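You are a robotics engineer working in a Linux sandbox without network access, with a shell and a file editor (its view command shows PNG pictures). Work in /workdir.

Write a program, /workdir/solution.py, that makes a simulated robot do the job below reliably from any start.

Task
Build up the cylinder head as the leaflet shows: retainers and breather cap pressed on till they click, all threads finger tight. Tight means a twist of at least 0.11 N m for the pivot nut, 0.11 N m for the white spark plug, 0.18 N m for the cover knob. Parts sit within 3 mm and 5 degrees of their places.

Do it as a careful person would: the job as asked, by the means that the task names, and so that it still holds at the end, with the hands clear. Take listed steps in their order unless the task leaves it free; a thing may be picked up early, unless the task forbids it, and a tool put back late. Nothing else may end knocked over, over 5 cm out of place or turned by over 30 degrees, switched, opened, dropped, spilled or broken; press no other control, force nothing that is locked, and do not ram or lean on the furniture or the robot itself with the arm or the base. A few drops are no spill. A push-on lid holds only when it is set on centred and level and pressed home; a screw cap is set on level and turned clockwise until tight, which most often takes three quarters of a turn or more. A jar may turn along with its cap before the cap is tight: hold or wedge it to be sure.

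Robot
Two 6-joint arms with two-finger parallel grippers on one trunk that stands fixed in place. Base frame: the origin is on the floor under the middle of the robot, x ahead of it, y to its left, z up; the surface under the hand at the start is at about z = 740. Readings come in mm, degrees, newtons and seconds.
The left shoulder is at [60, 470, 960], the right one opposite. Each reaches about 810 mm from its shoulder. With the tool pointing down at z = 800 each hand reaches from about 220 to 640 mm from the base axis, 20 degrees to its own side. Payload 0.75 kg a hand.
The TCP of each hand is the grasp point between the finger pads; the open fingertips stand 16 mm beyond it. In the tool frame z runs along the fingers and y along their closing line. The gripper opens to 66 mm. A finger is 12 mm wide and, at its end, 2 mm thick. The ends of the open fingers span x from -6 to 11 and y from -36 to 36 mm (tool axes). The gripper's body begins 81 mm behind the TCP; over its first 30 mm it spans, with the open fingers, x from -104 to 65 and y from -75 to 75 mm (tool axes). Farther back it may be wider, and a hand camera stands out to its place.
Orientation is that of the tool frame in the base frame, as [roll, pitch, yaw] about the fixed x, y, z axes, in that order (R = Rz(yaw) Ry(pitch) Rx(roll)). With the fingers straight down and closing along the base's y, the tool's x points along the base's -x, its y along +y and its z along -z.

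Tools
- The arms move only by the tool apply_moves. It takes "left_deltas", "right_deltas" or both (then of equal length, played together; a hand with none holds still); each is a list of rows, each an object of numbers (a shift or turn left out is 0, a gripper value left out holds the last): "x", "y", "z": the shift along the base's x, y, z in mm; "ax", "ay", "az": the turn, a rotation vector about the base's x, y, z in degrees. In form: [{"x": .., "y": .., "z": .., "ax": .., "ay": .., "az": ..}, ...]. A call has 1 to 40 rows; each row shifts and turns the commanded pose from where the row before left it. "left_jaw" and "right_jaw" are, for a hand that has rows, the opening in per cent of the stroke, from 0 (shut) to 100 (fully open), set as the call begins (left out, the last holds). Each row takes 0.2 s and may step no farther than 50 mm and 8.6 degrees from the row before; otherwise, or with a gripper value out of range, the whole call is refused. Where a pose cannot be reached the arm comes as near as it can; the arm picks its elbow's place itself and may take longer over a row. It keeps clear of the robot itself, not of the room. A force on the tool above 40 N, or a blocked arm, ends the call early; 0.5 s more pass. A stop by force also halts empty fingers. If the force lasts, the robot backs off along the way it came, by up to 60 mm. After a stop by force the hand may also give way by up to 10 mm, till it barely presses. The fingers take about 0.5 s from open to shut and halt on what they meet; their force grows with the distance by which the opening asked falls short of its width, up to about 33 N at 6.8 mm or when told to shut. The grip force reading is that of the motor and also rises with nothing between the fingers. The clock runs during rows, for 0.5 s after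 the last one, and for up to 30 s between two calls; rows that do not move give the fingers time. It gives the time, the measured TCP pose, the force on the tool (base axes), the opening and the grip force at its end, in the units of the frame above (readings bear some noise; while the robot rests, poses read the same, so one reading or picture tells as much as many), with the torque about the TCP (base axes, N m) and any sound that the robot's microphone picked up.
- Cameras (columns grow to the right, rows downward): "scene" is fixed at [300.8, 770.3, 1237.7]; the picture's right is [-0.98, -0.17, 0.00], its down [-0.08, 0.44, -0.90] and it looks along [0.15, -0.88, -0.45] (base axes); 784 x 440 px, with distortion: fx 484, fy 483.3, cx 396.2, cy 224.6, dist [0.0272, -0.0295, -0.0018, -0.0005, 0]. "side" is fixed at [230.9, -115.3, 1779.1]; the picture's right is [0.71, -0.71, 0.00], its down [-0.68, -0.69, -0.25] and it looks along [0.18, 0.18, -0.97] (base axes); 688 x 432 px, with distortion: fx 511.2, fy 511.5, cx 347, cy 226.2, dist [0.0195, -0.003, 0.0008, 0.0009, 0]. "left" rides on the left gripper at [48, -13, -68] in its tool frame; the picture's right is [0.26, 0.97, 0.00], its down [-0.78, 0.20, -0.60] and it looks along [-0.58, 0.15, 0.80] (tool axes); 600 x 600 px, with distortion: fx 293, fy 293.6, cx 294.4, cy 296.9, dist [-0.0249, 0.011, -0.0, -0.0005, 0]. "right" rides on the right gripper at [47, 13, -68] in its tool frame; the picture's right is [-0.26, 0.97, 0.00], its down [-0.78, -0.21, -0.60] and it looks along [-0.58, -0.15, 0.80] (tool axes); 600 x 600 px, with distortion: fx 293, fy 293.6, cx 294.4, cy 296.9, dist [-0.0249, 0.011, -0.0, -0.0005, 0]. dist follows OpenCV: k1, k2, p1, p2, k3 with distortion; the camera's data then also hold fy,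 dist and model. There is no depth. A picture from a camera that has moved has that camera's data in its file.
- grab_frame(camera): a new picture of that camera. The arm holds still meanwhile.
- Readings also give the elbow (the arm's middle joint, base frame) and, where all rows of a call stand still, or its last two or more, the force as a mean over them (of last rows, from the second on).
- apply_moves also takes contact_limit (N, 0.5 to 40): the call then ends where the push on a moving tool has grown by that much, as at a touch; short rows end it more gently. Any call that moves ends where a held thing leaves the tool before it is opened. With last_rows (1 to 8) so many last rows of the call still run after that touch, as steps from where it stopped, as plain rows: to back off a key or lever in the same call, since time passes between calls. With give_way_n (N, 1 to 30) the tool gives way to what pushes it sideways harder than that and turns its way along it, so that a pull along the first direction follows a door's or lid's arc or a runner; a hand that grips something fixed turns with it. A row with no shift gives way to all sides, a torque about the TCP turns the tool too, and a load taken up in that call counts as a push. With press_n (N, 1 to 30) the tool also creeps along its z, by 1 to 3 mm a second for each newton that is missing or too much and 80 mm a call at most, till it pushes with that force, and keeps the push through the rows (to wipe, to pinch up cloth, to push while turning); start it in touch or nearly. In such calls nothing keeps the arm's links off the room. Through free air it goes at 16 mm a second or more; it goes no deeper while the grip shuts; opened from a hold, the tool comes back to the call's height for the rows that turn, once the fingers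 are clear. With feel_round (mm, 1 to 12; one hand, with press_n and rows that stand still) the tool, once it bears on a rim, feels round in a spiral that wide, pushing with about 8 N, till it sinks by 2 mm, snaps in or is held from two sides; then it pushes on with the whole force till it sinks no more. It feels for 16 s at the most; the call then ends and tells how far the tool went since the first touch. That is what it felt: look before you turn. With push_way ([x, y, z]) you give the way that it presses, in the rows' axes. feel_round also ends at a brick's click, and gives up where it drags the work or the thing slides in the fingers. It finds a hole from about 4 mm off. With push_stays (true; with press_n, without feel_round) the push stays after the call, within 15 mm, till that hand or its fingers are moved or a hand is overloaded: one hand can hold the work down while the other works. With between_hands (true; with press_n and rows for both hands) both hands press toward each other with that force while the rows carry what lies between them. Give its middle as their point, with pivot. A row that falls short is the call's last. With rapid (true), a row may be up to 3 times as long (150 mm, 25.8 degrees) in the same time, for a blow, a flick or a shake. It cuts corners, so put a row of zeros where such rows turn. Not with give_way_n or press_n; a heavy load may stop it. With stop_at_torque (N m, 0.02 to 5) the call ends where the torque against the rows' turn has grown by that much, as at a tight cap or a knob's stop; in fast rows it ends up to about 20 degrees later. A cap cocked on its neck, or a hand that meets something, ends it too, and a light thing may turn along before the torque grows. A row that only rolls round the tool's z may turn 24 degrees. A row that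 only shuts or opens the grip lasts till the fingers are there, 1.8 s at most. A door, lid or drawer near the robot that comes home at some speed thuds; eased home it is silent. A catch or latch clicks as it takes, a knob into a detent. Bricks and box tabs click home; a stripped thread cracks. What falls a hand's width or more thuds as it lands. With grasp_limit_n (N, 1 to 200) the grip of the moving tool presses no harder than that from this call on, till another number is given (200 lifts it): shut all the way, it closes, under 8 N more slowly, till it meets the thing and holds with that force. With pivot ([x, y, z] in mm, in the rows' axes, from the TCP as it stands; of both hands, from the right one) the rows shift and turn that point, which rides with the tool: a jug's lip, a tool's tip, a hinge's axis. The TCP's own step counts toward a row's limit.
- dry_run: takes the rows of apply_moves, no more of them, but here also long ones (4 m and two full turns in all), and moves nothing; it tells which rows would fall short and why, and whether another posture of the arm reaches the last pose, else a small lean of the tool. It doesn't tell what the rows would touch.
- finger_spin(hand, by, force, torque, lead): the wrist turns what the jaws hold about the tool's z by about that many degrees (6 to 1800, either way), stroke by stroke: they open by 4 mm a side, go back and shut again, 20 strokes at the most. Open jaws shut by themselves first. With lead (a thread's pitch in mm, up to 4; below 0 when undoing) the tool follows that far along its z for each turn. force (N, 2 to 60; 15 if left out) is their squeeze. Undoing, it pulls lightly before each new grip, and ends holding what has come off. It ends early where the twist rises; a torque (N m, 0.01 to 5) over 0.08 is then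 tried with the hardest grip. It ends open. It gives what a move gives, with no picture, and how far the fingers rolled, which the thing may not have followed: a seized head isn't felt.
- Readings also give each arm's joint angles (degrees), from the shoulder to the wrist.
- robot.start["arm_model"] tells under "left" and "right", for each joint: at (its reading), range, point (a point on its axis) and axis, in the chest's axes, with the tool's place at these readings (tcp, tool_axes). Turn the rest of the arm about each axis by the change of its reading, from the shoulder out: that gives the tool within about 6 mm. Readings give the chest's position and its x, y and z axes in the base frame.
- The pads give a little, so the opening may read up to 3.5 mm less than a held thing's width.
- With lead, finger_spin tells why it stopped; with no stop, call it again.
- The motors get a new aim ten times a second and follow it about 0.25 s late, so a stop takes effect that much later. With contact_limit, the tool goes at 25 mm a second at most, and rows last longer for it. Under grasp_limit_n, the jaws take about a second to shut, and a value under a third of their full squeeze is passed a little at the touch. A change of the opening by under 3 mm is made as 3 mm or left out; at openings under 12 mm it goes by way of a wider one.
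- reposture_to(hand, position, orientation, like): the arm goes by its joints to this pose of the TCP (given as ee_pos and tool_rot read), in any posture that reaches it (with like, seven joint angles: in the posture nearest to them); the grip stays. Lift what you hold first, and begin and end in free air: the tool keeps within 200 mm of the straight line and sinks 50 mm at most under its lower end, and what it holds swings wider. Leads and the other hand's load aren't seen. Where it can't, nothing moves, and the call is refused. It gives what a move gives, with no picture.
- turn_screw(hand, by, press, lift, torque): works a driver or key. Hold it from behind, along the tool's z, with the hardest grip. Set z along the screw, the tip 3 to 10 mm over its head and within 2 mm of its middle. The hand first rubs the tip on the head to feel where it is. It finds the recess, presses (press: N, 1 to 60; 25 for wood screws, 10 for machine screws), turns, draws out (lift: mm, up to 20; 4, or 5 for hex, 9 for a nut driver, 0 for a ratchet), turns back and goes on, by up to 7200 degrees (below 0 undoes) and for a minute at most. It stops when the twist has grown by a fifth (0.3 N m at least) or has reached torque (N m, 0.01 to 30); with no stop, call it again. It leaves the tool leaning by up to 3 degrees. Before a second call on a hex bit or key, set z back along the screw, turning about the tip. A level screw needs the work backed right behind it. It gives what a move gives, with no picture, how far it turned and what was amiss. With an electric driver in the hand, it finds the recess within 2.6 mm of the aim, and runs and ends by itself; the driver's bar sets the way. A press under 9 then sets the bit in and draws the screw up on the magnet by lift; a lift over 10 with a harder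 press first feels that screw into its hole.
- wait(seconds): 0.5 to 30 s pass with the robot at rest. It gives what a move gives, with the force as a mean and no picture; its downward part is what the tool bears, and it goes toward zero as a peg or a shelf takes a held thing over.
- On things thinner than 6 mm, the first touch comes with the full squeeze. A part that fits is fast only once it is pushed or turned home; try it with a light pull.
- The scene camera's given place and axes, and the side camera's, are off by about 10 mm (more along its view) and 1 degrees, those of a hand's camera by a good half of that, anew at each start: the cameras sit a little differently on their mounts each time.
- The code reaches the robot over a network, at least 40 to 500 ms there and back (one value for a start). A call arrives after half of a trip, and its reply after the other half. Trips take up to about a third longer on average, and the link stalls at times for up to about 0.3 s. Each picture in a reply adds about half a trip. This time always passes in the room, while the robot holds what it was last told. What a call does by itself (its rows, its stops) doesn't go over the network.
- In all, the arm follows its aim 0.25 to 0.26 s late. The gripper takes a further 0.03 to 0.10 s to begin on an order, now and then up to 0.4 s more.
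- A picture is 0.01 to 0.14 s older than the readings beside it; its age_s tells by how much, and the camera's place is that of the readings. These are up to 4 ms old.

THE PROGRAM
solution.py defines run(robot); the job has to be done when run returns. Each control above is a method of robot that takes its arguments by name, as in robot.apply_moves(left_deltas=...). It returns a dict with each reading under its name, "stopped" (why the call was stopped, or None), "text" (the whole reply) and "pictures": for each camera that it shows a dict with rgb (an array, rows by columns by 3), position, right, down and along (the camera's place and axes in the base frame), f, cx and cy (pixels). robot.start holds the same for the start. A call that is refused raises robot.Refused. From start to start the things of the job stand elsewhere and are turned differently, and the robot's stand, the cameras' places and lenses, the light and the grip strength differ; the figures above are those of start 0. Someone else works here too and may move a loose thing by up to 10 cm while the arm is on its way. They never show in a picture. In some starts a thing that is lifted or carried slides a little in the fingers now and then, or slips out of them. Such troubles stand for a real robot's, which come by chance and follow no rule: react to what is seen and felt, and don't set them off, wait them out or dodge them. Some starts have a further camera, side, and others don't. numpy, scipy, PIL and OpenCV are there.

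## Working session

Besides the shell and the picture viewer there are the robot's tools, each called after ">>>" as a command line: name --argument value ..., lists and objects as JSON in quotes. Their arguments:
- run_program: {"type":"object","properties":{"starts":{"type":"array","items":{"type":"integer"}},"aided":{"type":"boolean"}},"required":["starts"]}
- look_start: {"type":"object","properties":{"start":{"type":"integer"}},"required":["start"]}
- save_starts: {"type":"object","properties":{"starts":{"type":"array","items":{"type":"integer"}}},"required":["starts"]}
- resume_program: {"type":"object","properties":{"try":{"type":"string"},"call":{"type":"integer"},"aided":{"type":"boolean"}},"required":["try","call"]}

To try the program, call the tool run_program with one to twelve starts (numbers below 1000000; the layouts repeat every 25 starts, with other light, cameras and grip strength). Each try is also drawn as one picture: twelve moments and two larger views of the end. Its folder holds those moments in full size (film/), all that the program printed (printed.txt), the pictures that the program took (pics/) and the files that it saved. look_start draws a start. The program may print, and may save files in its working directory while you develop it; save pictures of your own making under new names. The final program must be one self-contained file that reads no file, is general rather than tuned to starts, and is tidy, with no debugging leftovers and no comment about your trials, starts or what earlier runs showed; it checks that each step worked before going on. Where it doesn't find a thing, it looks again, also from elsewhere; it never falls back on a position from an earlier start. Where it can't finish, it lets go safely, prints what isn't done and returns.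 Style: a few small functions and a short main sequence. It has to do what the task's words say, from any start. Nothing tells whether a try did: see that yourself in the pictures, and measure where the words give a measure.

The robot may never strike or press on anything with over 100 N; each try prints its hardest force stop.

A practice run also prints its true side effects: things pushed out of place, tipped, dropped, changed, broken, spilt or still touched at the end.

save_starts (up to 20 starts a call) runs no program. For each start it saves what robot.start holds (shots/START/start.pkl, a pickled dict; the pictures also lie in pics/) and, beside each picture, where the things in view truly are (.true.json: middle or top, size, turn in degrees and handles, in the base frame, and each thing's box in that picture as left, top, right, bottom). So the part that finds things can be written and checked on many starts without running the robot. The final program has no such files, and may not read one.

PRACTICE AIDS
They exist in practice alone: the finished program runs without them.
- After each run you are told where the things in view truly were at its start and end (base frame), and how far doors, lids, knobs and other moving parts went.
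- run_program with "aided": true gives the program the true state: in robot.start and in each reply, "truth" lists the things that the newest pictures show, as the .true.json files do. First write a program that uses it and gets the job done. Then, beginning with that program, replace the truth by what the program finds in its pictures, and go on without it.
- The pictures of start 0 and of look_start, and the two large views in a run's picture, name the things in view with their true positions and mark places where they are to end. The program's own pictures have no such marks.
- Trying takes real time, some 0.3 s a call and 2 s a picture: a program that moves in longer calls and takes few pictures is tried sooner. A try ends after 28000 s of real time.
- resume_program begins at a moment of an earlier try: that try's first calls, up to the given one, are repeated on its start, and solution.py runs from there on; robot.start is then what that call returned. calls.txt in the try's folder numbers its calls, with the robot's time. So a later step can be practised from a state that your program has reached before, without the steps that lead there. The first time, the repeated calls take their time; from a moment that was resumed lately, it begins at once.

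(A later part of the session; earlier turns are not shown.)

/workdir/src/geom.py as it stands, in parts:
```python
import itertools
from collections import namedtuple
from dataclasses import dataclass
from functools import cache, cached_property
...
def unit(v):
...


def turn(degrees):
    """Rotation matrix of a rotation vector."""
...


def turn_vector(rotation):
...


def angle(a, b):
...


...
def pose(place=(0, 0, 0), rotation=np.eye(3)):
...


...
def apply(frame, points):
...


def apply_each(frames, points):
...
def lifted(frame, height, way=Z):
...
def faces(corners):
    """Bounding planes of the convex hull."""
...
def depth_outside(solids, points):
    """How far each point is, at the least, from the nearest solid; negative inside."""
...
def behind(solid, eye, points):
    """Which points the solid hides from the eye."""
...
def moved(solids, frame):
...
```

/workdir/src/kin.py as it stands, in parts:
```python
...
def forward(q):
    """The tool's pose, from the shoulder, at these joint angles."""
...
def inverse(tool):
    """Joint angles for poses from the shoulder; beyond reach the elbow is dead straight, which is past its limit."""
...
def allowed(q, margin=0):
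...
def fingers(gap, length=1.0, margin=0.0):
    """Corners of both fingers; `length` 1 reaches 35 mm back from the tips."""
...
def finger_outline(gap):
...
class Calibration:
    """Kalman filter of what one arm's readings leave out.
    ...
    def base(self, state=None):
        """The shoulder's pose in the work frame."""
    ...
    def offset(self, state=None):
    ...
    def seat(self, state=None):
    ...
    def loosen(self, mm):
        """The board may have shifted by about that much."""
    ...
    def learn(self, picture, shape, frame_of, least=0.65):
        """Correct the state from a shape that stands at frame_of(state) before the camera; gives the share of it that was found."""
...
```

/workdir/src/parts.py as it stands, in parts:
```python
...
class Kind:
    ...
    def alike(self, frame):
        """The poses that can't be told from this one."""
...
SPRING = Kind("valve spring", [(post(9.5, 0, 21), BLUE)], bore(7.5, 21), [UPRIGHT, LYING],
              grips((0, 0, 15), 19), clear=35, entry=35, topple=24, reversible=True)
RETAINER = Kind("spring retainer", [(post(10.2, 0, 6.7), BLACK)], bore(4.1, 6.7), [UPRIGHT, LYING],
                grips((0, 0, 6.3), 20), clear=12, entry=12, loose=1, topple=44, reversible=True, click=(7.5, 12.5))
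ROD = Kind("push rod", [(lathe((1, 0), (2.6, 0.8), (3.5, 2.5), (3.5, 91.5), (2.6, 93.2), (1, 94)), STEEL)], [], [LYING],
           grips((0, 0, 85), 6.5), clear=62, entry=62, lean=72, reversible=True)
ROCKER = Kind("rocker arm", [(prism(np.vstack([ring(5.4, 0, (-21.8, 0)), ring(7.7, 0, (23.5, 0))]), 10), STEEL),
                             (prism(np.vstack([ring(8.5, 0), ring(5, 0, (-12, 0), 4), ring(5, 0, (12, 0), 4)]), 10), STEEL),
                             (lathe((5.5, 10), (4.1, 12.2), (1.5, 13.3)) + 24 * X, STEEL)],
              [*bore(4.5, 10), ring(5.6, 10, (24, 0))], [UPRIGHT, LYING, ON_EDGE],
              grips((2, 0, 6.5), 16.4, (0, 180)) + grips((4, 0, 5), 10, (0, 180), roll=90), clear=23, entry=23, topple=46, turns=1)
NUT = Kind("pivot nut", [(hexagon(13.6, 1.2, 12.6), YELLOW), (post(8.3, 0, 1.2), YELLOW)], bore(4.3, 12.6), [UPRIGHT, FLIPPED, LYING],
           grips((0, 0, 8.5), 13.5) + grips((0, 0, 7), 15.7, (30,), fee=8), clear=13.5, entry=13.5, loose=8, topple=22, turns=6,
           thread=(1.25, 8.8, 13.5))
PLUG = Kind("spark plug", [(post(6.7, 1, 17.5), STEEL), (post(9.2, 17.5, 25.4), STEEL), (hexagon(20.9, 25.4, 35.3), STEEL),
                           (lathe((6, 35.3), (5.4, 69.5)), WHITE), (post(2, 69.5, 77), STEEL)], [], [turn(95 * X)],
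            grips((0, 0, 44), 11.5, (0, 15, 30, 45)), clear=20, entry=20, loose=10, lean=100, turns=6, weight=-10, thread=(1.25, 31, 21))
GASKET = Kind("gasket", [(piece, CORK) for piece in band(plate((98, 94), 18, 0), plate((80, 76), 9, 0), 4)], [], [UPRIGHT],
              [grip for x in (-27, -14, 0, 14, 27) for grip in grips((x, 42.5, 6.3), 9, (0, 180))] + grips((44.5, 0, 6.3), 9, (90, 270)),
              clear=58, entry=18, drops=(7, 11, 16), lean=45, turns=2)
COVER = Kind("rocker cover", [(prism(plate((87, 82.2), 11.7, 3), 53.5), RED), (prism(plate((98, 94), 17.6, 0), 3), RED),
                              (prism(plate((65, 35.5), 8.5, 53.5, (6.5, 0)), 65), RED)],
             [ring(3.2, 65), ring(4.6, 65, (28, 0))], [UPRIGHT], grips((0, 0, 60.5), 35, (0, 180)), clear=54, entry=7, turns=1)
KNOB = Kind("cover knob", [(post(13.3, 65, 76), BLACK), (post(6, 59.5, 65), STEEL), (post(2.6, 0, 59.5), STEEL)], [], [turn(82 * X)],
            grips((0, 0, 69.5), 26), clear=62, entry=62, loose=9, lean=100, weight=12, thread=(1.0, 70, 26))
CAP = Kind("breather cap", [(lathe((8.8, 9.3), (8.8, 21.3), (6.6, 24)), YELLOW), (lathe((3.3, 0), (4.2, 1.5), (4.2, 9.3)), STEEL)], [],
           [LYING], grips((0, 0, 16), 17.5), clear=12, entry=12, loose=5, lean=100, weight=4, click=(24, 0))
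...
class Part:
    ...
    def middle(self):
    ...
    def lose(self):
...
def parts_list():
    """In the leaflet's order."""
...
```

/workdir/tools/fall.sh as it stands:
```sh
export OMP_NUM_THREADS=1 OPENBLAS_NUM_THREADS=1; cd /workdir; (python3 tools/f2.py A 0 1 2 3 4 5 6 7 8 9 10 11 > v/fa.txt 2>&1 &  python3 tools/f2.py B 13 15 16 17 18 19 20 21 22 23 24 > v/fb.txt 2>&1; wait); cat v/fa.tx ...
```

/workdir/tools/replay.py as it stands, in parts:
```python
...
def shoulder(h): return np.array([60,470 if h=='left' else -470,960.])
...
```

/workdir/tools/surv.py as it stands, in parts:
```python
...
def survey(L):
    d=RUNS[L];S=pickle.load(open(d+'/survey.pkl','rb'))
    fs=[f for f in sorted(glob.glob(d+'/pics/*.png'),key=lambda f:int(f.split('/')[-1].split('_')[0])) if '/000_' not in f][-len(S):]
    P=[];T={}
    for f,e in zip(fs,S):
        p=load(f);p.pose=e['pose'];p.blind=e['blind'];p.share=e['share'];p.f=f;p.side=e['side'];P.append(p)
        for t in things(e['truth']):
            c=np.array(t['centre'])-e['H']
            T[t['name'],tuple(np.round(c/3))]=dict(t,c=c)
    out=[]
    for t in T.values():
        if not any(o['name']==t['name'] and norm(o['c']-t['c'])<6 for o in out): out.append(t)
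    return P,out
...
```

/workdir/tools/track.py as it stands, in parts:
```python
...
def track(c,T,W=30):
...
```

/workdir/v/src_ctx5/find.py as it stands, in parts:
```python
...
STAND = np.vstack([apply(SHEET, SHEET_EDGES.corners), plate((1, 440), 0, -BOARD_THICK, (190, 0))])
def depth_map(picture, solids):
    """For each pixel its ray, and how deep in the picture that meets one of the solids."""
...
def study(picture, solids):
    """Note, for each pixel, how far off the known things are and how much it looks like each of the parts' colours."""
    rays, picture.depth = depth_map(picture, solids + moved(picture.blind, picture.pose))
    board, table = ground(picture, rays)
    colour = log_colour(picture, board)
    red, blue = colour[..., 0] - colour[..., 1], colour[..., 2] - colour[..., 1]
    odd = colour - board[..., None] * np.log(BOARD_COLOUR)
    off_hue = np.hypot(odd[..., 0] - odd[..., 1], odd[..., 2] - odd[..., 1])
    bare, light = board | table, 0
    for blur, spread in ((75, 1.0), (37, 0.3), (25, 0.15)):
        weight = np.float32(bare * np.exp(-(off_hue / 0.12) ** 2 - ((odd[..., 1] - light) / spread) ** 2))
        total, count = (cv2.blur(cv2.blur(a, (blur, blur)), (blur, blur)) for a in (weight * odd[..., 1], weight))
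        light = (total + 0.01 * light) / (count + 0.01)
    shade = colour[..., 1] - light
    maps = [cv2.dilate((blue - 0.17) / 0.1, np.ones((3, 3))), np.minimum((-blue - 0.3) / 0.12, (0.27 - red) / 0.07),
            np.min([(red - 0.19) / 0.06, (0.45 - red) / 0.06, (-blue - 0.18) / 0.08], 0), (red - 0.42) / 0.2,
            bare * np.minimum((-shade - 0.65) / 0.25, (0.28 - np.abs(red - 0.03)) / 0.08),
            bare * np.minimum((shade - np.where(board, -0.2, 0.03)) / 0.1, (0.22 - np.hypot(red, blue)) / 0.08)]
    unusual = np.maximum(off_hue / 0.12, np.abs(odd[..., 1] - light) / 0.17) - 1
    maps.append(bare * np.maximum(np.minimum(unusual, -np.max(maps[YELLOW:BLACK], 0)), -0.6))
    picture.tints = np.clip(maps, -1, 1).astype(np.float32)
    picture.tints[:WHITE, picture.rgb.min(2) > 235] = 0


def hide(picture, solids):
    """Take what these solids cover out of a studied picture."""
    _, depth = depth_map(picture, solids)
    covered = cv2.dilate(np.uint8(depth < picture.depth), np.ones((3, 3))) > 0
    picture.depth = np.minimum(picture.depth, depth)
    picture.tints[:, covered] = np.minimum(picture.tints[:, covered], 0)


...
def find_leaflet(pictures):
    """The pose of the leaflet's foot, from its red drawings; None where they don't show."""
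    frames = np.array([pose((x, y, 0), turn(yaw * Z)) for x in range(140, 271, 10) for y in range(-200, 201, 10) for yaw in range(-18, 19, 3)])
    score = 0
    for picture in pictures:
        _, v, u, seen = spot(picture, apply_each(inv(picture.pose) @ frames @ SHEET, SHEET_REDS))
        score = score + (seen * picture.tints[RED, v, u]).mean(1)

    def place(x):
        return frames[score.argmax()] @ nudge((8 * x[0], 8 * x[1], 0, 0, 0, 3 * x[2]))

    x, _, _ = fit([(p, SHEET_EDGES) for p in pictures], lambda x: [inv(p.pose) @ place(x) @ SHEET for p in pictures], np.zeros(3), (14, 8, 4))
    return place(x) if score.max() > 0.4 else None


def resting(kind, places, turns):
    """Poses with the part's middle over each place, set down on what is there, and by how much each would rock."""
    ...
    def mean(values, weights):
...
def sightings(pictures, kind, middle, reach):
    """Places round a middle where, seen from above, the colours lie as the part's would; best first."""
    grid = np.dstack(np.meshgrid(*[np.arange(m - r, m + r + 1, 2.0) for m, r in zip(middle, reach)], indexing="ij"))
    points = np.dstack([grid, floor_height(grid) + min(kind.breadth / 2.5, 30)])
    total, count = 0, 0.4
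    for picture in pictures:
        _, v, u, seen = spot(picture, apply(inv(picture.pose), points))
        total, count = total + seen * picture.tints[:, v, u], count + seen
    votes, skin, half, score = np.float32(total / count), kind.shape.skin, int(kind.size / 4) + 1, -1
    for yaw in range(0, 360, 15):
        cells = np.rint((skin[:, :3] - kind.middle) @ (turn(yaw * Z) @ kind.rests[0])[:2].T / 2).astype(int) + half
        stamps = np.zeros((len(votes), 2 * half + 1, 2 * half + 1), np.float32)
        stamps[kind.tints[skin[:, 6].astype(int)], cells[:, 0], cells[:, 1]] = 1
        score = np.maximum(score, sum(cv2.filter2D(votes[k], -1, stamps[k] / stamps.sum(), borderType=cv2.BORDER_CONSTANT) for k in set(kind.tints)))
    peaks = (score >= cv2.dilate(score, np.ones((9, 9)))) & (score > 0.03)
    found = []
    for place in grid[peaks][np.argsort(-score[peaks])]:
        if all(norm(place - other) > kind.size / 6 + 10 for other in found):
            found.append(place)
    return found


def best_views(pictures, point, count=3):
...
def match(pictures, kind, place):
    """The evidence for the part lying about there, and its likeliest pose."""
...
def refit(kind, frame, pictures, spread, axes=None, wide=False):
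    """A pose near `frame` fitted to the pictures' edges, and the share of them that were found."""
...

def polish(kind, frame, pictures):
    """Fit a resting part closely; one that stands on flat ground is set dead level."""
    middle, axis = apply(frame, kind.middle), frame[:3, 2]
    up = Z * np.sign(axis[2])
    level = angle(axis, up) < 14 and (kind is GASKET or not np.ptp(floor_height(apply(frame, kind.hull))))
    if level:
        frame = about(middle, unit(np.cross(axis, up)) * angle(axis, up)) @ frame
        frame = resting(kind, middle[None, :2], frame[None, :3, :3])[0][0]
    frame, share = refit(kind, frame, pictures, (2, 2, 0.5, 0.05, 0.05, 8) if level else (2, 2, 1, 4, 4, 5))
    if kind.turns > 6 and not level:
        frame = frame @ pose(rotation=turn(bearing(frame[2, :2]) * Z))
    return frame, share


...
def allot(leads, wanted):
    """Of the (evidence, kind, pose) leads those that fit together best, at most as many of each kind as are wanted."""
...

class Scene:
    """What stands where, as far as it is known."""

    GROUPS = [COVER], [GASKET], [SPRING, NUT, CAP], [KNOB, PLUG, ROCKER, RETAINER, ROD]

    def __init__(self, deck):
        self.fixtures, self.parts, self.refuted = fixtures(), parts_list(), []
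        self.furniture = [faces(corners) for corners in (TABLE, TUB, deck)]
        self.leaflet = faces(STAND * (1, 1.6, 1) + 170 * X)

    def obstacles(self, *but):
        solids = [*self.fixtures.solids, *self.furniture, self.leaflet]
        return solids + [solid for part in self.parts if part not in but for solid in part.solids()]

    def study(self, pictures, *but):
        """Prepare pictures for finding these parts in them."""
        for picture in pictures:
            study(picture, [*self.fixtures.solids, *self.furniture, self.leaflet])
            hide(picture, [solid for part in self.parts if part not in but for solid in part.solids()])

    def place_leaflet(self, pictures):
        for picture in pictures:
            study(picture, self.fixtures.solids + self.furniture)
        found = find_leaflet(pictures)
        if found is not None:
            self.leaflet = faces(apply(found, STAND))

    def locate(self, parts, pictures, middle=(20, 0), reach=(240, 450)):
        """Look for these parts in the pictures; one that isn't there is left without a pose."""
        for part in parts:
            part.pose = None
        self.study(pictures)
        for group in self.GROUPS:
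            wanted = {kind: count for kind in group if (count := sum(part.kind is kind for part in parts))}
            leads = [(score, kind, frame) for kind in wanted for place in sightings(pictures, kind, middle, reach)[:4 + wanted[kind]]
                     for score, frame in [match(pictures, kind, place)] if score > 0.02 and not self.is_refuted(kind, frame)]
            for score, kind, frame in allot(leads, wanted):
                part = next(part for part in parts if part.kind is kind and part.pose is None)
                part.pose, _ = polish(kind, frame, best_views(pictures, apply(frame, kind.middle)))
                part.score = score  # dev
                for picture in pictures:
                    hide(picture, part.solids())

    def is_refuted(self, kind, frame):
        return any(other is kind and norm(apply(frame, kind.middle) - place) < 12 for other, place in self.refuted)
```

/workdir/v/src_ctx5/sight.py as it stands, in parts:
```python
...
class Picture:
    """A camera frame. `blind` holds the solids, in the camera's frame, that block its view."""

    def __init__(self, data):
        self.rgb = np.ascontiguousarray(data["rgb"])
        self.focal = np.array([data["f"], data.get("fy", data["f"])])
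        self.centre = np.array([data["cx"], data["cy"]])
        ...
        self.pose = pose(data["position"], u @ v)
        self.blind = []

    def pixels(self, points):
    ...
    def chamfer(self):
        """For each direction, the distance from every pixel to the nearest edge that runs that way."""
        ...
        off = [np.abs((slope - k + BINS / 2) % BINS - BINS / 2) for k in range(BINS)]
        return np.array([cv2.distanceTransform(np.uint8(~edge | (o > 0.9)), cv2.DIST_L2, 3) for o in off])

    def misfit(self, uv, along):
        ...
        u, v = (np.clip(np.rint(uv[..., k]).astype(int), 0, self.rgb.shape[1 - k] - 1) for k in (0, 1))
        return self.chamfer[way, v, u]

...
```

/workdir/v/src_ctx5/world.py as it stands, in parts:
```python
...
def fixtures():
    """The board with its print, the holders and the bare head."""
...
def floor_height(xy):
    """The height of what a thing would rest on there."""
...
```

```bash
cd /workdir; python3 - <<'E'
s=open('src/sight.py').read()
s=s.replace("cv2.DIST_L2, 3) for o in off])","cv2.DIST_L2, 3).clip(0, 999) for o in off], np.float16)")
s=s.replace("        return self.chamfer[way, v, u]","        return np.float32(self.chamfer[way, v, u])")
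s=s.replace('''"""A camera frame. `blind` holds the solids, in the camera's frame, that block its view."""''','''"""A camera frame. `blind` holds the solids that block its view, in its own frame, and `fingers` those of its hand."""''')
s=s.replace("        self.blind = []\n","        self.blind, self.fingers = [], []\n")
open('src/sight.py','w').write(s)

s=open('src/find.py').read()
s=s.replace("depth_map(picture, solids + moved(picture.blind, picture.pose))","depth_map(picture, solids + picture.fingers)")
s=s.replace('''    maps = [cv2.dilate((blue''','''    glare = board & (unit(rays)[..., 2] < -0.93) & (np.hypot(red, blue) < 0.17) & (shade < 0.25)
    maps = [cv2.dilate((blue''')
s=s.replace("bare * np.minimum((-shade - 0.65) / 0.25, (0.28 - np.abs(red - 0.03)) / 0.08),","np.where(glare & (shade > -0.75), 0.4, bare * np.minimum((-shade - 0.65) / 0.25, (0.28 - np.abs(red - 0.03)) / 0.08)),")
s=s.replace("np.clip(maps, -1, 1).astype(np.float32)","np.clip(maps, -1, 1).astype(np.float16)")
s=s.replace("total + seen * picture.tints[:, v, u], count + seen","total + seen * np.float32(picture.tints[:, v, u]), count + seen")
s=s.replace("(seen * picture.tints[RED, v, u]).mean(1)","(seen * np.float32(picture.tints[RED, v, u])).mean(1)")
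old=s[s.index("def polish"):s.index('    """Fit a resting part closely')]
s=s.replace(old,'''def track(kind, frame, picture, spread, axes=None):
    """Like refit, for a part that may also have shifted by five times the spread; also tells whether it has."""
    near, far = (refit(kind, frame, [picture], np.multiply(spread, 1 + 4 * wide), axes, wide) for wide in (False, True))
    return (*far, True) if far[1] > max(near[1] + 0.1, 0.5) else (*near, False)


'''+old)
old=s[s.index("class Scene:"):]
new='''class Scene:
    """What stands where, as far as it is known."""

    GROUPS = [COVER], [GASKET], [SPRING, NUT, CAP], [KNOB, PLUG, ROCKER, RETAINER, ROD]
    LOOKALIKES = {NUT: CAP, RETAINER: KNOB}

    def __init__(self, deck):
        self.fixtures, self.parts, self.refuted = fixtures(), parts_list(), []
        self.furniture = [faces(corners) for corners in (TABLE, TUB, deck)]
        self.leaflet, self.leaflet_found = faces(STAND * (1, 1.6, 1) + 170 * X), False

    def part_solids(self, *but):
        return [solid for part in self.parts if part not in but for solid in part.solids()]

    def obstacles(self, *but):
        return [*self.fixtures.solids, *self.furniture, self.leaflet, *self.part_solids(*but)]

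    def screen(self, picture, part):
        """Note in a picture all that may hide this part."""
        picture.blind = moved(picture.fingers + self.obstacles(part), inv(picture.pose))

    def place_leaflet(self, pictures):
        for picture in pictures:
            picture.blind = moved(picture.fingers + self.fixtures.solids, inv(picture.pose))
            study(picture, self.fixtures.solids + self.furniture)
        found = find_leaflet(pictures)
        if found is not None:
            self.leaflet, self.leaflet_found = faces(apply(found, STAND)), True

    def leads(self, kind, pictures, places, least):
        """Evidence, kind and pose for each place at which such a part may lie."""
        for place in places:
            score, frame = match(pictures, kind, place)
            doubts = sum(other is kind and norm(apply(frame, kind.middle) - where) < 15 for other, where in self.refuted)
            doubts += self.leaflet_found and depth_outside([self.leaflet], apply(frame, kind.hull)).min() < -7
            if score > least:
                yield score * 0.3 ** doubts, kind, frame

    def locate(self, parts, pictures, middle=(20, 0), reach=(240, 450), hints=(), least=0.02):
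        """Look for these parts in the pictures; one that isn't there is left without a pose."""
        for part in parts:
            part.lose()
        for picture in pictures:
            study(picture, [*self.fixtures.solids, *self.furniture, self.leaflet])
            hide(picture, self.part_solids())
            self.screen(picture, None)
        for group in self.GROUPS:
            wanted, leads = Counter(part.kind for part in parts if part.kind in group), []
            for kind, count in wanted.items():
                places = sightings(pictures, kind, middle, reach)[:2 if hints else 4 + count]
                leads += self.leads(kind, pictures, [*hints, *places], least)
            for score, kind, frame in allot(leads, wanted):
                part = next(part for part in parts if part.kind is kind and part.pose is None)
                part.pose, _ = polish(kind, frame, best_views(pictures, apply(frame, kind.middle)))
                part.score = score  # dev
                for picture in pictures:
                    hide(picture, part.solids())

    def confirm(self, part, picture):
        """Check in a close picture that the part is where it was believed to be, and how it lies."""
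        kind, place = part.kind, part.middle()
        if part.perched:
            part.pose, share, _ = track(kind, part.pose, picture, (1, 1, 0.7, 1, 1, 3))
            if share < 0.4:
                part.lose()
        else:
            rivals = {other: other.pose for other in self.parts if other.kind is self.LOOKALIKES.get(kind) and not other.perched}
            self.locate([part, *rivals], [picture], place[:2], [20 + kind.size / 2] * 2, [place[:2]], least=0.12)
            for other, former in rivals.items():
                other.pose = other.pose if part.pose is None and other.pose is not None else former
        if part.pose is None:
            self.refuted.append((kind, place))
        return part.pose is not None
'''
s=s.replace(old,new)
s=s.replace('''def hide(picture, solids):
    """Take what these solids cover out of a studied picture."""
    _, depth''','''def hide(picture, solids):
    """Take what these solids cover out of a studied picture."""
    _, depth''')
open('src/find.py','w').write(s)
s=open('src/geom.py').read()
s=s.replace("from collections import namedtuple","from collections import Counter, namedtuple")
open('src/geom.py','w').write(s)
s=open('tools/surv.py').read()
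s=s.replace("p.blind=e['blind'];","p.blind=e['blind'];p.fingers=moved(p.blind,p.pose);")
open('tools/surv.py','w').write(s)
s=open('tools/f2.py').read()
s=s.replace("p.home is None","not p.perched")
open('tools/f2.py','w').write(s)
E
cat > src/arm.py <<'E'
from find import *

# ---------------------------------------------------------------- moving and looking

SLACK = np.array([0.22, 0.6, 0.42, 0.08, 0.05, 0.17])
STIFFNESS = np.array([43, 265, 227, 10, 37, 10])
JOG = np.array([0, 0, 0, 0, 0, 3])  # a brief roll makes the arm take up the smallest of steps
PAD = np.array([3.5, 0, 10])


class Setback(Exception):
    """A step went otherwise than planned."""


def sag(q):
    return np.array([0, -norm(forward(q)[:2, 3]) / 445, -0.6 * np.sin(np.radians(q[1] + q[2])), 0, 0, 0])


def box_points(low, high, step):
    axes = [np.linspace(a, b, max(2, round((b - a) / step) + 1)) for a, b in zip(low, high)]
    return np.array(list(itertools.product(*axes)))


BOXES = [((-30, -75, -111), (30, 75, -81)), ((-106, -25, -130), (-30, 25, -81)),
         ((30, -35, -100), (68, 35, -62)), ((-35, -35, -230), (35, 35, -130))]
BODY = np.vstack([box_points(low, high, 27) for low, high in BOXES])
BODY_CORNERS = np.vstack([box_points(low, high, 999) for low, high in BOXES[:3]])


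@cache
def finger_points(gap):
    rings = [finger[4:] for length in (0, 0.15, 0.3, 0.5, 0.75, 1, 1.4, 1.9) for finger in fingers(gap, length)]
    return np.vstack([*rings, *[(r + np.roll(r, 1, 0)) / 2 for r in rings]])


def away(tool):
    """The steepest way up that passes between the fingers."""
    return unit(Z - tool[2, 1] * tool[:3, 1])


def raised(q, rise):
    """Joints with the wrist that much higher, and drawn in where the reach ends."""
    tool = forward(q)
    wrist = tool[:3, 3] - HAND * tool[:3, 2] + rise * Z
    out = norm(wrist[:2])
    wrist[:2] *= min(out - 0.25 * rise, np.sqrt(max(590 ** 2 - wrist[2] ** 2, 0))) / out
    high = inverse(pose(wrist + HAND * tool[:3, 2], tool[:3, :3]))
    return np.r_[high[:3], q[3], np.clip(q[4] + (q - high)[1:3].sum() * (abs(q[3]) < 45), *LIMITS[4]), q[5]]


class Arm:
    """One arm and its camera. Poses are in the work frame; `hold` is that of the held part in the tool's."""

    def __init__(self, robot, side):
        self.robot, self.side, start = robot, side, robot.start
        self.shoulder = np.round(np.add(start["chest position"], start["arm_model"][side]["point"][1]))
        self.held, self.parked, self.clicks = None, False, 0
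        self.read(start)
        self.aim, self.bias, self.command = self.q, np.zeros(6), None
        self.mount = inv(pose(self.shoulder) @ forward(self.q)) @ Picture(start["pictures"][side]).pose

    def set_out(self, work, scene):
        self.scene, self.cal = scene, Calibration(pose(-self.shoulder) @ work, self.mount)
        self.anchor()
        self.look(fit_fingers=True)

    def read(self, reply):
        roll, pitch, yaw = reply[self.side + "_tool_rot"]
        q = inverse(pose(reply[self.side + "_ee_pos"] - self.shoulder, turn(yaw * Z) @ turn(pitch * Y) @ turn(roll * X)))
        told = np.array(reply[self.side + "_joint angles"])[[0, 1, 3, 4, 5, 6]]
        told = told * ((-1, 1, 1, -1, 1, -1) if self.side == "left" else 1)
        self.q = told if np.abs(q - told).max() > 0.5 else q
        self.gap, self.reply = reply[self.side + "_finger_gap"], reply
        self.clicks += any(sound in str(reply.get("heard")) for sound in ("snap", "click"))

    @property
    def tool(self):
        return self.cal.tool(self.q)

    @property
    def load(self):
        """The pose of the held part."""
        return self.tool @ self.hold

    def joints(self, tools):
        """The readings at which the tool truly has these poses."""
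        return inverse(inv(self.cal.base()) @ tools) - self.cal.offset()

    def call(self, name, **arguments):
        try:
            self.read(getattr(self.robot, name)(**arguments))
        except self.robot.Refused as refusal:
            raise Setback(str(refusal)) from None
        return self.reply["stopped"]

    def anchor(self):
        """Moves are relative to a commanded pose that no reading shows; this sets it to a known one."""
        command = forward(self.q + sag(self.q))
        turns = Rotation.from_matrix(command[:3, :3]).as_euler("xyz", degrees=True)
        self.call("reposture_to", hand=self.side, position=list(command[:3, 3] + self.shoulder),
                  orientation=list(turns), like=self.reply[self.side + "_joint angles"])
        self.aim, self.command = self.q, command

    def move(self, path, pace=1.0, pause=0, rest=1, jaw=None, push=np.zeros(6), learn=0.4, **options):
        """Run through joint targets, leading each joint by its friction's slack, and at last by `push`.

        The share `learn` of what the joints then fall short is put down to sag and not to a touch.
        """
        here, aims = self.q, [self.aim]
        for n, q in enumerate(path):
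            q = q + push * (n == len(path) - 1)
            first, last = aims[-1], q + np.sign(q - here) * (np.abs(q - here) > 0.04) * SLACK
            way = inv(forward(first)) @ forward(last)
            count = int(max(norm(way[:3, 3]) / 36, np.abs(last - first).sum() / 14, norm(turn_vector(way)) / 6.5) / pace) + 1
            aims += [first + (last - first) * (k + 1) / count for k in range(count)]
            here = q
        if len(path) and np.abs(aims[-1] - aims[-2]).max() < 2 and learn:
            aims.insert(-1, aims[-1] + JOG)
        poses = [self.command] + [forward(q + sag(q) + self.bias) for q in aims[1:]]
        steps = [np.r_[(b - a)[:3, 3], turn_vector(b @ inv(a))] for a, b in zip(poses, poses[1:])]
        rows = [{}] * pause + [dict(zip(("x", "y", "z", "ax", "ay", "az"), map(float, row))) for row in steps] + [{}] * rest
        if jaw is not None:
            options[self.side + "_jaw"] = float(np.clip(100 * jaw / STROKE, 0, 100))
        for k in range(0, len(rows), 40):
            if stop := self.call("apply_moves", **{self.side + "_deltas": rows[k:k + 40]}, **options):
                self.aim, self.command = self.q - sag(self.q), forward(self.q)
                raise Setback(stop)
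        self.aim, self.command = aims[-1], poses[-1]
        self.bias = np.clip(self.bias + learn * np.clip(here - self.q, -1, 1), -1, 1)

    def grip(self, gap):
        self.move([], rest=3, jaw=gap, learn=0)

    def relax(self):
        """Stop pressing on whatever the hand touches."""
        if (np.abs(self.aim - self.q) - SLACK).max() > 0.3:
            self.move([self.q], learn=0)

    def lean_on(self, force, point):
        """How far each joint must be aimed beyond its place for a point of the tool to push with this force."""
        here = apply(self.tool, point)
        levers = [(apply(self.cal.tool(self.q + np.degrees(1e-3) * e), point) - here) for e in np.eye(6)]
        return np.degrees(np.array(levers) @ force / STIFFNESS)

    def steer(self, goal, point=PAD, leeway=1.0):
        """Joint targets that bring a point of the tool to its place, sparing the large, sticky joints."""
        def miss(q):
            tool = self.cal.tool(q)
            return np.r_[apply(tool, point) - apply(goal, point), turn_vector(tool @ inv(goal))] / (0.2, 0.2, leeway / 2, 0.6, 0.6, 0.6)

        exact, options = self.through([goal])[0], []
        rate = np.transpose([(miss(exact + 0.1 * e) - miss(exact)) * 10 for e in np.eye(6)])
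        for large in itertools.product((False, True), repeat=3):
            free = np.r_[large, True, True, True]
            q = np.where(free, exact, self.q)
            q[free] -= np.linalg.solve(rate[:, free].T @ rate[:, free] + np.eye(free.sum()) / 4, rate[:, free].T @ rate @ (q - exact))
            options.append((norm(rate @ (q - exact)) ** 2 + free @ (5, 2, 8, 0, 0, 0), q))
        return min(options, key=lambda option: option[0])[1]

    def through(self, tools):
        path = self.joints(np.array(tools))
        if not allowed(path).all() or np.abs(np.diff(path, axis=0)).max(initial=0) > 90:
            raise Setback("a pose is out of reach")
        return path

    def line(self, goal):
        """Joint targets along the straight way to a pose."""
        start = self.tool
        shift, spin = (goal - start)[:3, 3], turn_vector(goal @ inv(start))
        count = int(max(norm(shift) / 20, norm(spin) / 6)) + 1
        return self.through([pose(start[:3, 3] + t * shift, turn(t * spin) @ start[:3, :3]) for t in np.arange(1, count + 1) / count])

    def rise(self, height, way=Z):
        """Straight up, making sure that the hand does get there."""
        goal = lifted(self.tool, height, way)
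        for _ in range(3):
            self.move(self.line(goal) if allowed(self.joints(goal)) else [raised(self.q, height)], learn=0)
            if (goal - self.tool)[2, 3] < 8:
                return
        raise Setback("the hand does not come free")

    def travel(self, goal, jaw=None):
        """Go to joint angles by the lowest way that keeps clear of the room."""
        points = np.vstack([BODY, finger_points(round(self.gap)), finger_points(round(jaw or self.gap))])
        if self.held:
            points = np.vstack([points, apply(self.hold, self.held.kind.hull)])
        solids = self.scene.obstacles(self.held)

        def room(q):
            return depth_outside(solids, apply(self.cal.tool(q), points)).min()

        if room(self.q) < 5:
            self.rise(40)
        need = max(1, min(22, room(self.q) - 3, room(goal) - 3))
        for up, down in sorted(itertools.product((0, 40, 80, 130, 190, 260), repeat=2), key=sum):
            path = [raised(self.q, up)] * (up > 0) + [raised(goal, down)] * (down > 0) + [goal]
            legs = zip([self.q] + path, path)
            if all(room(a + t * (b - a)) > need for a, b in legs for t in np.linspace(0, 1, int(np.abs(b - a).max() / 2) + 2)):
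                return self.move(path, jaw=jaw, rest=2, learn=0.2)
        raise Setback("there is no free way")

    def park(self):
        self.travel(np.array([-10 * np.sign(self.shoulder[1]), -25, 125, 0, 70, 0]))
        self.parked = True

    def snap(self):
        picture = Picture(self.robot.grab_frame(camera=self.side)["pictures"][self.side])
        q = inverse(pose(-self.shoulder) @ picture.pose @ inv(self.mount))
        if np.abs(q - self.q).max() < 2:
            self.q = q
        self.cal.travel(self.q)
        return picture

    def look(self, part=None, fit_fingers=False):
        """A picture for seeing that part; its pose is fitted to the fixtures in it."""
        picture, cal = self.snap(), self.cal
        if fit_fingers:
            cal.learn(picture, finger_outline(self.gap), lambda s: inv(cal.seat(s)), 0.82)
        hand = [faces(finger) for finger in fingers(self.gap, 2.2, 0.5)]
        load = moved(self.held.kind.shape.solids, self.hold) if self.held else []
        others = moved(self.scene.part_solids(self.held), inv(self.tool))
        picture.blind = moved(hand + load + others, inv(cal.seat()))
        cal.loosen(0.1)
        picture.share = cal.learn(picture, self.scene.fixtures, lambda s: inv(cal.tool(self.q, s) @ cal.seat(s)))
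        if picture.share is not None and picture.share < 0.5:
            before = cal.spread
            cal.loosen(8)
            picture.share = cal.learn(picture, self.scene.fixtures, lambda s: inv(cal.tool(self.q, s) @ cal.seat(s)), 0.72)
            cal.spread = cal.spread if picture.share > 0.72 else before
        picture.pose, picture.fingers = self.tool @ cal.seat(), moved(hand, self.tool)
        self.scene.screen(picture, part)
        note("look", self, picture, part)  # dev
        return picture
E
cat >> src/geom.py <<'E'


HOOK = [lambda *a: None]  # dev
note = lambda *a: HOOK[0](*a)  # dev
E
bash tools/fall.sh > v/fall.txt 2>&1 &
sleep 1
```

```text
(no output)
```

```bash
cd /workdir; cat > src/plan.py <<'E'
from arm import *

# ---------------------------------------------------------------- choosing grips

HOVER = 55
Grasp = namedtuple("Grasp", "tool width gap fee")           # the tool's pose in the part's frame
Ends = namedtuple("Ends", "poses fees lift lean final")     # where a part may be let go
Plan = namedtuple("Plan", "cost arm start grasp ends", defaults=(np.inf, None, None, None, None))


def leaning(frame, lean, spot=PAD):
    """The tool pointing down a frame's z, with a spot of it at the origin; a positive lean lowers the camera."""
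    return frame @ pose(rotation=turn(-lean * Y) @ DOWN) @ pose(-spot)


def spun(frame, count=24):
    """A pose turned step by step clockwise round its z."""
    return np.array([frame @ pose(rotation=turn(-360 * k / count * Z)) for k in range(count)])


@cache
def grasps(kind, backs=(0, 2.2, 4.5), openings=(12, 6)):
    """All ways to take a part in which the fingers touch it only where they should."""
    found = []
    for opening, back, lean, grip in itertools.product(openings, backs, sorted(range(-180, 180, 9), key=abs), kind.grips):
        tool, width = leaning(grip.frame, lean, PAD + back * Z), round(grip.width)
        if depth_outside(kind.shape.solids, apply(tool, finger_points(width + 3))).min() > -0.8:
            found.append(Grasp(tool, grip.width, width + opening, grip.fee + back / 2 + 12 - opening))
    return found


def strain(arm, tools, gap, lift, lean):
    """How awkward each pose is for the arm, which must be able to rise from it and may lean that far."""
    costs, tilt = np.full(len(tools), np.inf), angle(tools[:, :3, 2], -Z)
    k = np.flatnonzero(tilt < lean + 0.5)
    if len(k):
        q, high = arm.joints(np.vstack([tools[k], lifted(tools[k], lift)])).reshape(2, -1, 6)
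        free = allowed(q, 7) & allowed(high, 4) & (np.abs(q - high).max(1) < 50)
        k, q, elbow = k[free], q[free], np.minimum(q, high + 6)[free, 2]
        corners = apply_each(tools[k], np.vstack([finger_points(gap)[:4], finger_points(gap)[4:8], BODY_CORNERS]))
        room = corners[..., 2] - floor_height(corners)
        overhead = angle(tools[k, :3, :3] @ (PAD - arm.mount[:3, 3]), -Z)
        cost = (np.maximum(50 - elbow, 0) / 12) ** 2 + (q[:, 3] / 70) ** 2 + (26 / q[:, 4]) ** 4 + (q[:, 5] / 130) ** 4
        cost += (tilt[k] / 22) ** 2 + 3 * np.exp(-(overhead / 15) ** 2) + np.abs(q - arm.q).sum(1) / 150 + 6 * np.sin(q @ arm.whim) ** 2
        costs[k] = np.where((room[:, :8] > 0.4).all(1) & (room[:, 8:] > 6).all(1), cost, np.inf)
    return costs


def cramp(tool, gap, solids):
    """How near the hand comes to things on its way down to this pose."""
    solids = [solid for solid in solids if depth_outside([solid], apply(tool, [-70 * Z]))[0] < 190]
    body, finger = (depth_outside(solids, apply(tool, points) + np.outer(heights, away(tool))[:, None]).min(1)
                    for points, heights in ((BODY, (0,)), (finger_points(gap), (0, 5, 12, 25, 45))))
    if body[0] < 6 or finger.min() < -2:
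        return np.inf
    return 12 / body[0] + 6 / max(finger[1:].min(), 0.5) + 25 * max(0.3 - finger.min(), 0)


def cheapest(arm, tools, gap, solids, fees=0, lift=HOVER, lean=46, limit=np.inf):
    """The cost and the number of the best of these poses of the tool, if that is under the limit."""
    costs, best = fees + strain(arm, tools, gap, lift, lean), (np.inf, None)
    for k in np.argsort(costs)[:30]:
        if costs[k] + 1.5 >= min(limit, best[0]):
            break
        best = min(best, (costs[k] + cramp(tools[k], gap, solids), k), key=lambda found: found[0])
    return best


def giving(arm, ends, grasp, solids, limit=np.inf):
    return cheapest(arm, ends.poses @ grasp.tool, round(grasp.width) + 5, solids, ends.fees, ends.lift, ends.lean, limit)


def goal_ends(part):
    """The poses from which a part settles into its place."""
    kind = part.kind
    seats = spun(part.goal, 24 if kind.turns > 2 else kind.turns)
    poses = np.vstack([lifted(seats, kind.loose + drop) for drop in kind.drops])
    fees = np.repeat(np.subtract(kind.drops, kind.drops[0]), len(seats)) * 2.0
    return Ends(poses, fees, kind.clear + 22 - kind.loose - kind.drops[0], kind.lean, True)


def free_spots(arms, scene, part):
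    """A few bare spots of the board: those that suit both arms, and those that suit each."""
    spots = box_points((-160, -335, 2), (100, 335, 2), 15)
    room = np.minimum(depth_outside([*scene.fixtures.solids[1:], scene.leaflet, *scene.part_solids(part)], spots) - 15,
                      (np.divide(BOARD_SIZE, 2) - np.abs(spots[:, :2] - BOARD_MIDDLE)).min(1) + part.kind.size / 6 - 15)
    free = room > part.kind.size / 2.3
    spots, crowding = spots[free, :2], np.maximum(part.kind.size / 2 + 25 - room[free], 0)
    reach = [np.abs(norm(spots - arm.cal.base()[:2, 3], axis=1) - 430) + 2 * crowding for arm in arms]
    chosen = []
    for cost, count in ((np.maximum(*reach), 4), (reach[0], 6), (reach[1], 8)):
        for spot in spots[np.argsort(cost)]:
            if len(chosen) < count and all(norm(spot - other) > 50 for other in chosen):
                chosen.append(spot)
    return chosen


def aside_ends(arms, scene, part):
    """The poses in which a part may be set aside, each with the cost of bringing it from there to its place."""
    kind, solids, goal = part.kind, scene.obstacles(part), goal_ends(part)
    rests = [rest for rest in kind.rests if angle(rest[:, 2], Z) < 130 and (rest is kind.rests[0] or angle(part.pose[:3, 2], Z) > 55)]
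    stands = [(spot, turn(yaw * Z), rest) for spot in free_spots(arms, scene, part) for yaw in range(0, 360, 30) for rest in rests]
    if not stands:
        raise Setback("there is no free spot on the board")
    spots, yaws, rests = map(np.array, zip(*stands))

    def poses(tilt):
        frames = resting(kind, spots, yaws @ turn(tilt * X) @ rests)[0]
        return (frames[:, None] @ kind.alike(np.eye(4))).reshape(-1, 4, 4)

    settled, onward = poses(0), 100 + angle(rests[:, :, 2], Z)
    for arm, grasp in itertools.product(arms, grasps(kind, (2.2,), (12,))):
        cost = grasp.fee + giving(arm, goal, grasp, solids)[0]
        if cost < np.inf:
            onward = np.minimum(onward, cost + strain(arm, settled @ grasp.tool, grasp.gap, HOVER, 46).reshape(len(spots), -1).min(1))
    tilts = np.unique(np.array([-1, -0.5, 0, 0.5, 1]) * kind.topple)
    fees = [np.repeat(onward, len(settled) // len(spots)) + abs(tilt) / 4 for tilt in tilts]
    return Ends(np.vstack([poses(tilt) for tilt in tilts]), np.concatenate(fees) + 14, 45, 47, False)


def transfer(arms, scene, part, ends, best=Plan()):
    """The best plan for taking the part to one of the ends."""
    starts, solids = part.kind.alike(part.pose), scene.obstacles(part)
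    for grasp, arm in itertools.product(grasps(part.kind), arms):
        limit = best.cost - grasp.fee
        taking, k = cheapest(arm, starts @ grasp.tool, grasp.gap, solids, limit=limit - ends.fees.min() - 1.5)
        cost = grasp.fee + taking + (giving(arm, ends, grasp, solids, limit - taking)[0] if taking < np.inf else 0)
        if cost < best.cost:
            best = Plan(cost, arm, starts[k], grasp, ends)
    return best


def choose(arms, scene, part):
    """Straight to its place if that goes well, or else by way of a spot on the board."""
    plan = transfer(arms, scene, part, goal_ends(part))
    if plan.cost > 32:
        with suppress(Setback):
            plan = transfer(arms, scene, part, aside_ends(arms, scene, part), plan)
    if plan.arm is None:
        raise Setback("no hand can take the " + part.kind.name)
    return plan


def approach(arms, tools, gap, solids, fees=0):
    """The better arm for these poses of the tool, and its best one."""
    cost, k, arm = min(((*cheapest(arm, tools, gap, solids, fees, lift=40), arm) for arm in arms), key=lambda found: found[0])
    return (arm, tools[k]) if cost < np.inf else (None, None)


def vantage(arms, scene, point, distance):
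    """An arm and a pose from which its camera has a good view of a point, past the fingers."""
    spot, solids = apply(arms[0].mount, distance * unit((0, -0.36, 1))) * (1, 0, 1), scene.obstacles()
    tools = np.vstack([leaning(spun(pose(point), 18), lean, spot) for lean in (0, 12, 24, 36)])
    eyes = apply_each(tools, arms[0].mount[None, :3, 3])[:, 0]
    hidden = np.any([behind(solid, point + 12 * Z, eyes) for solid in solids], 0)
    return approach(arms, tools, round(STROKE), solids, 20 * hidden)


def stroke(arms, scene, part):
    """An arm, and poses of its tool in the part's frame that turn it clockwise as far as goes well."""
    (_, height, width), solids, options = part.kind.thread, scene.obstacles(part), [(np.inf, None, None)]
    for arm, lean in itertools.product(arms, range(0, 37, 6)):
        tools = leaning(spun(pose(height * Z)), lean)
        gap, placed = round(1.16 * width + 7), part.pose @ tools
        costs = strain(arm, placed, gap, 40, 46) + lean / 6
        costs += [cost < np.inf and cramp(lifted(tool, -part.pose[2, 3] + part.goal[2, 3]), gap, solids) for cost, tool in zip(costs, placed)]
        for first, count in itertools.product(range(24), (4, 8, 12, 16)):
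            span = (first + np.arange(count + 1)) % 24
            if np.abs(np.diff(arm.joints(placed[span]), axis=0)).max() < 40:
                options.append((costs[span].mean() + 40 / count, arm, tools[span]))
    cost, arm, tools = min(options, key=lambda option: option[0])
    if arm is None:
        raise Setback("no hand can turn the " + part.kind.name)
    return arm, tools
E
python3 - <<'E'
s=open('/workdir/src/arm.py').read()
s=s.replace("BODY = np.vstack([box_points(low, high, 27) for low, high in BOXES])","BODY = np.vstack([box_points(low, high, 15 if high[2] > -100 else 35) for low, high in BOXES])")
s=s.replace('''    return np.array(list(itertools.product(*axes)))''','''    return np.unique(list(itertools.product(*axes)), axis=0)''')
s=s.replace("self.held, self.parked, self.clicks = None, False, 0","self.held, self.parked, self.clicks, self.whim = None, False, 0, np.zeros(6)")
open('/workdir/src/arm.py','w').write(s)
s=open('/workdir/src/geom.py').read()
s=s.replace("from dataclasses import","from contextlib import suppress\nfrom dataclasses import")
open('/workdir/src/geom.py','w').write(s)
s=open('/workdir/src/plan.py').read()
s=s.replace("np.vstack([finger_points(gap)[:4], finger_points(gap)[4:8], BODY_CORNERS])","np.vstack([finger_points(gap)[:8], BODY_CORNERS])")
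open('/workdir/src/plan.py','w').write(s)
E
sleep 200; cat v/fall.txt
```

```text
0  28s
1 nut 0.30?2.3/20:43 27s
2  29s
3  30s
4  31s
5  30s
6  30s
7 cove 0.25?1.5/8:9/y179 | knob 0.18XX(knob) 32s
8  31s
9 knob 0.12 31s
10 knob 0.27XX(195,-38) 28s
11  30s
13 nut 0.33?2.8/0:180 28s
15 arm 0.33?3.8/161:19/y2 | knob 0.30?3.6/75:71 27s
16 knob 0.23?3.3/73:71 29s
17 knob 0.19?14.5/91:92 28s
18 knob 0.33?4.4/96:100 29s
19 arm 0.29?3.3/140:43 29s
20 plug 0.02XX(215,250) | knob 0.12 30s
21  30s
22 cove 0.23?2.0/1:0/y179 34s
23  29s
24 nut 0.29?2.9/24:90 31s
```

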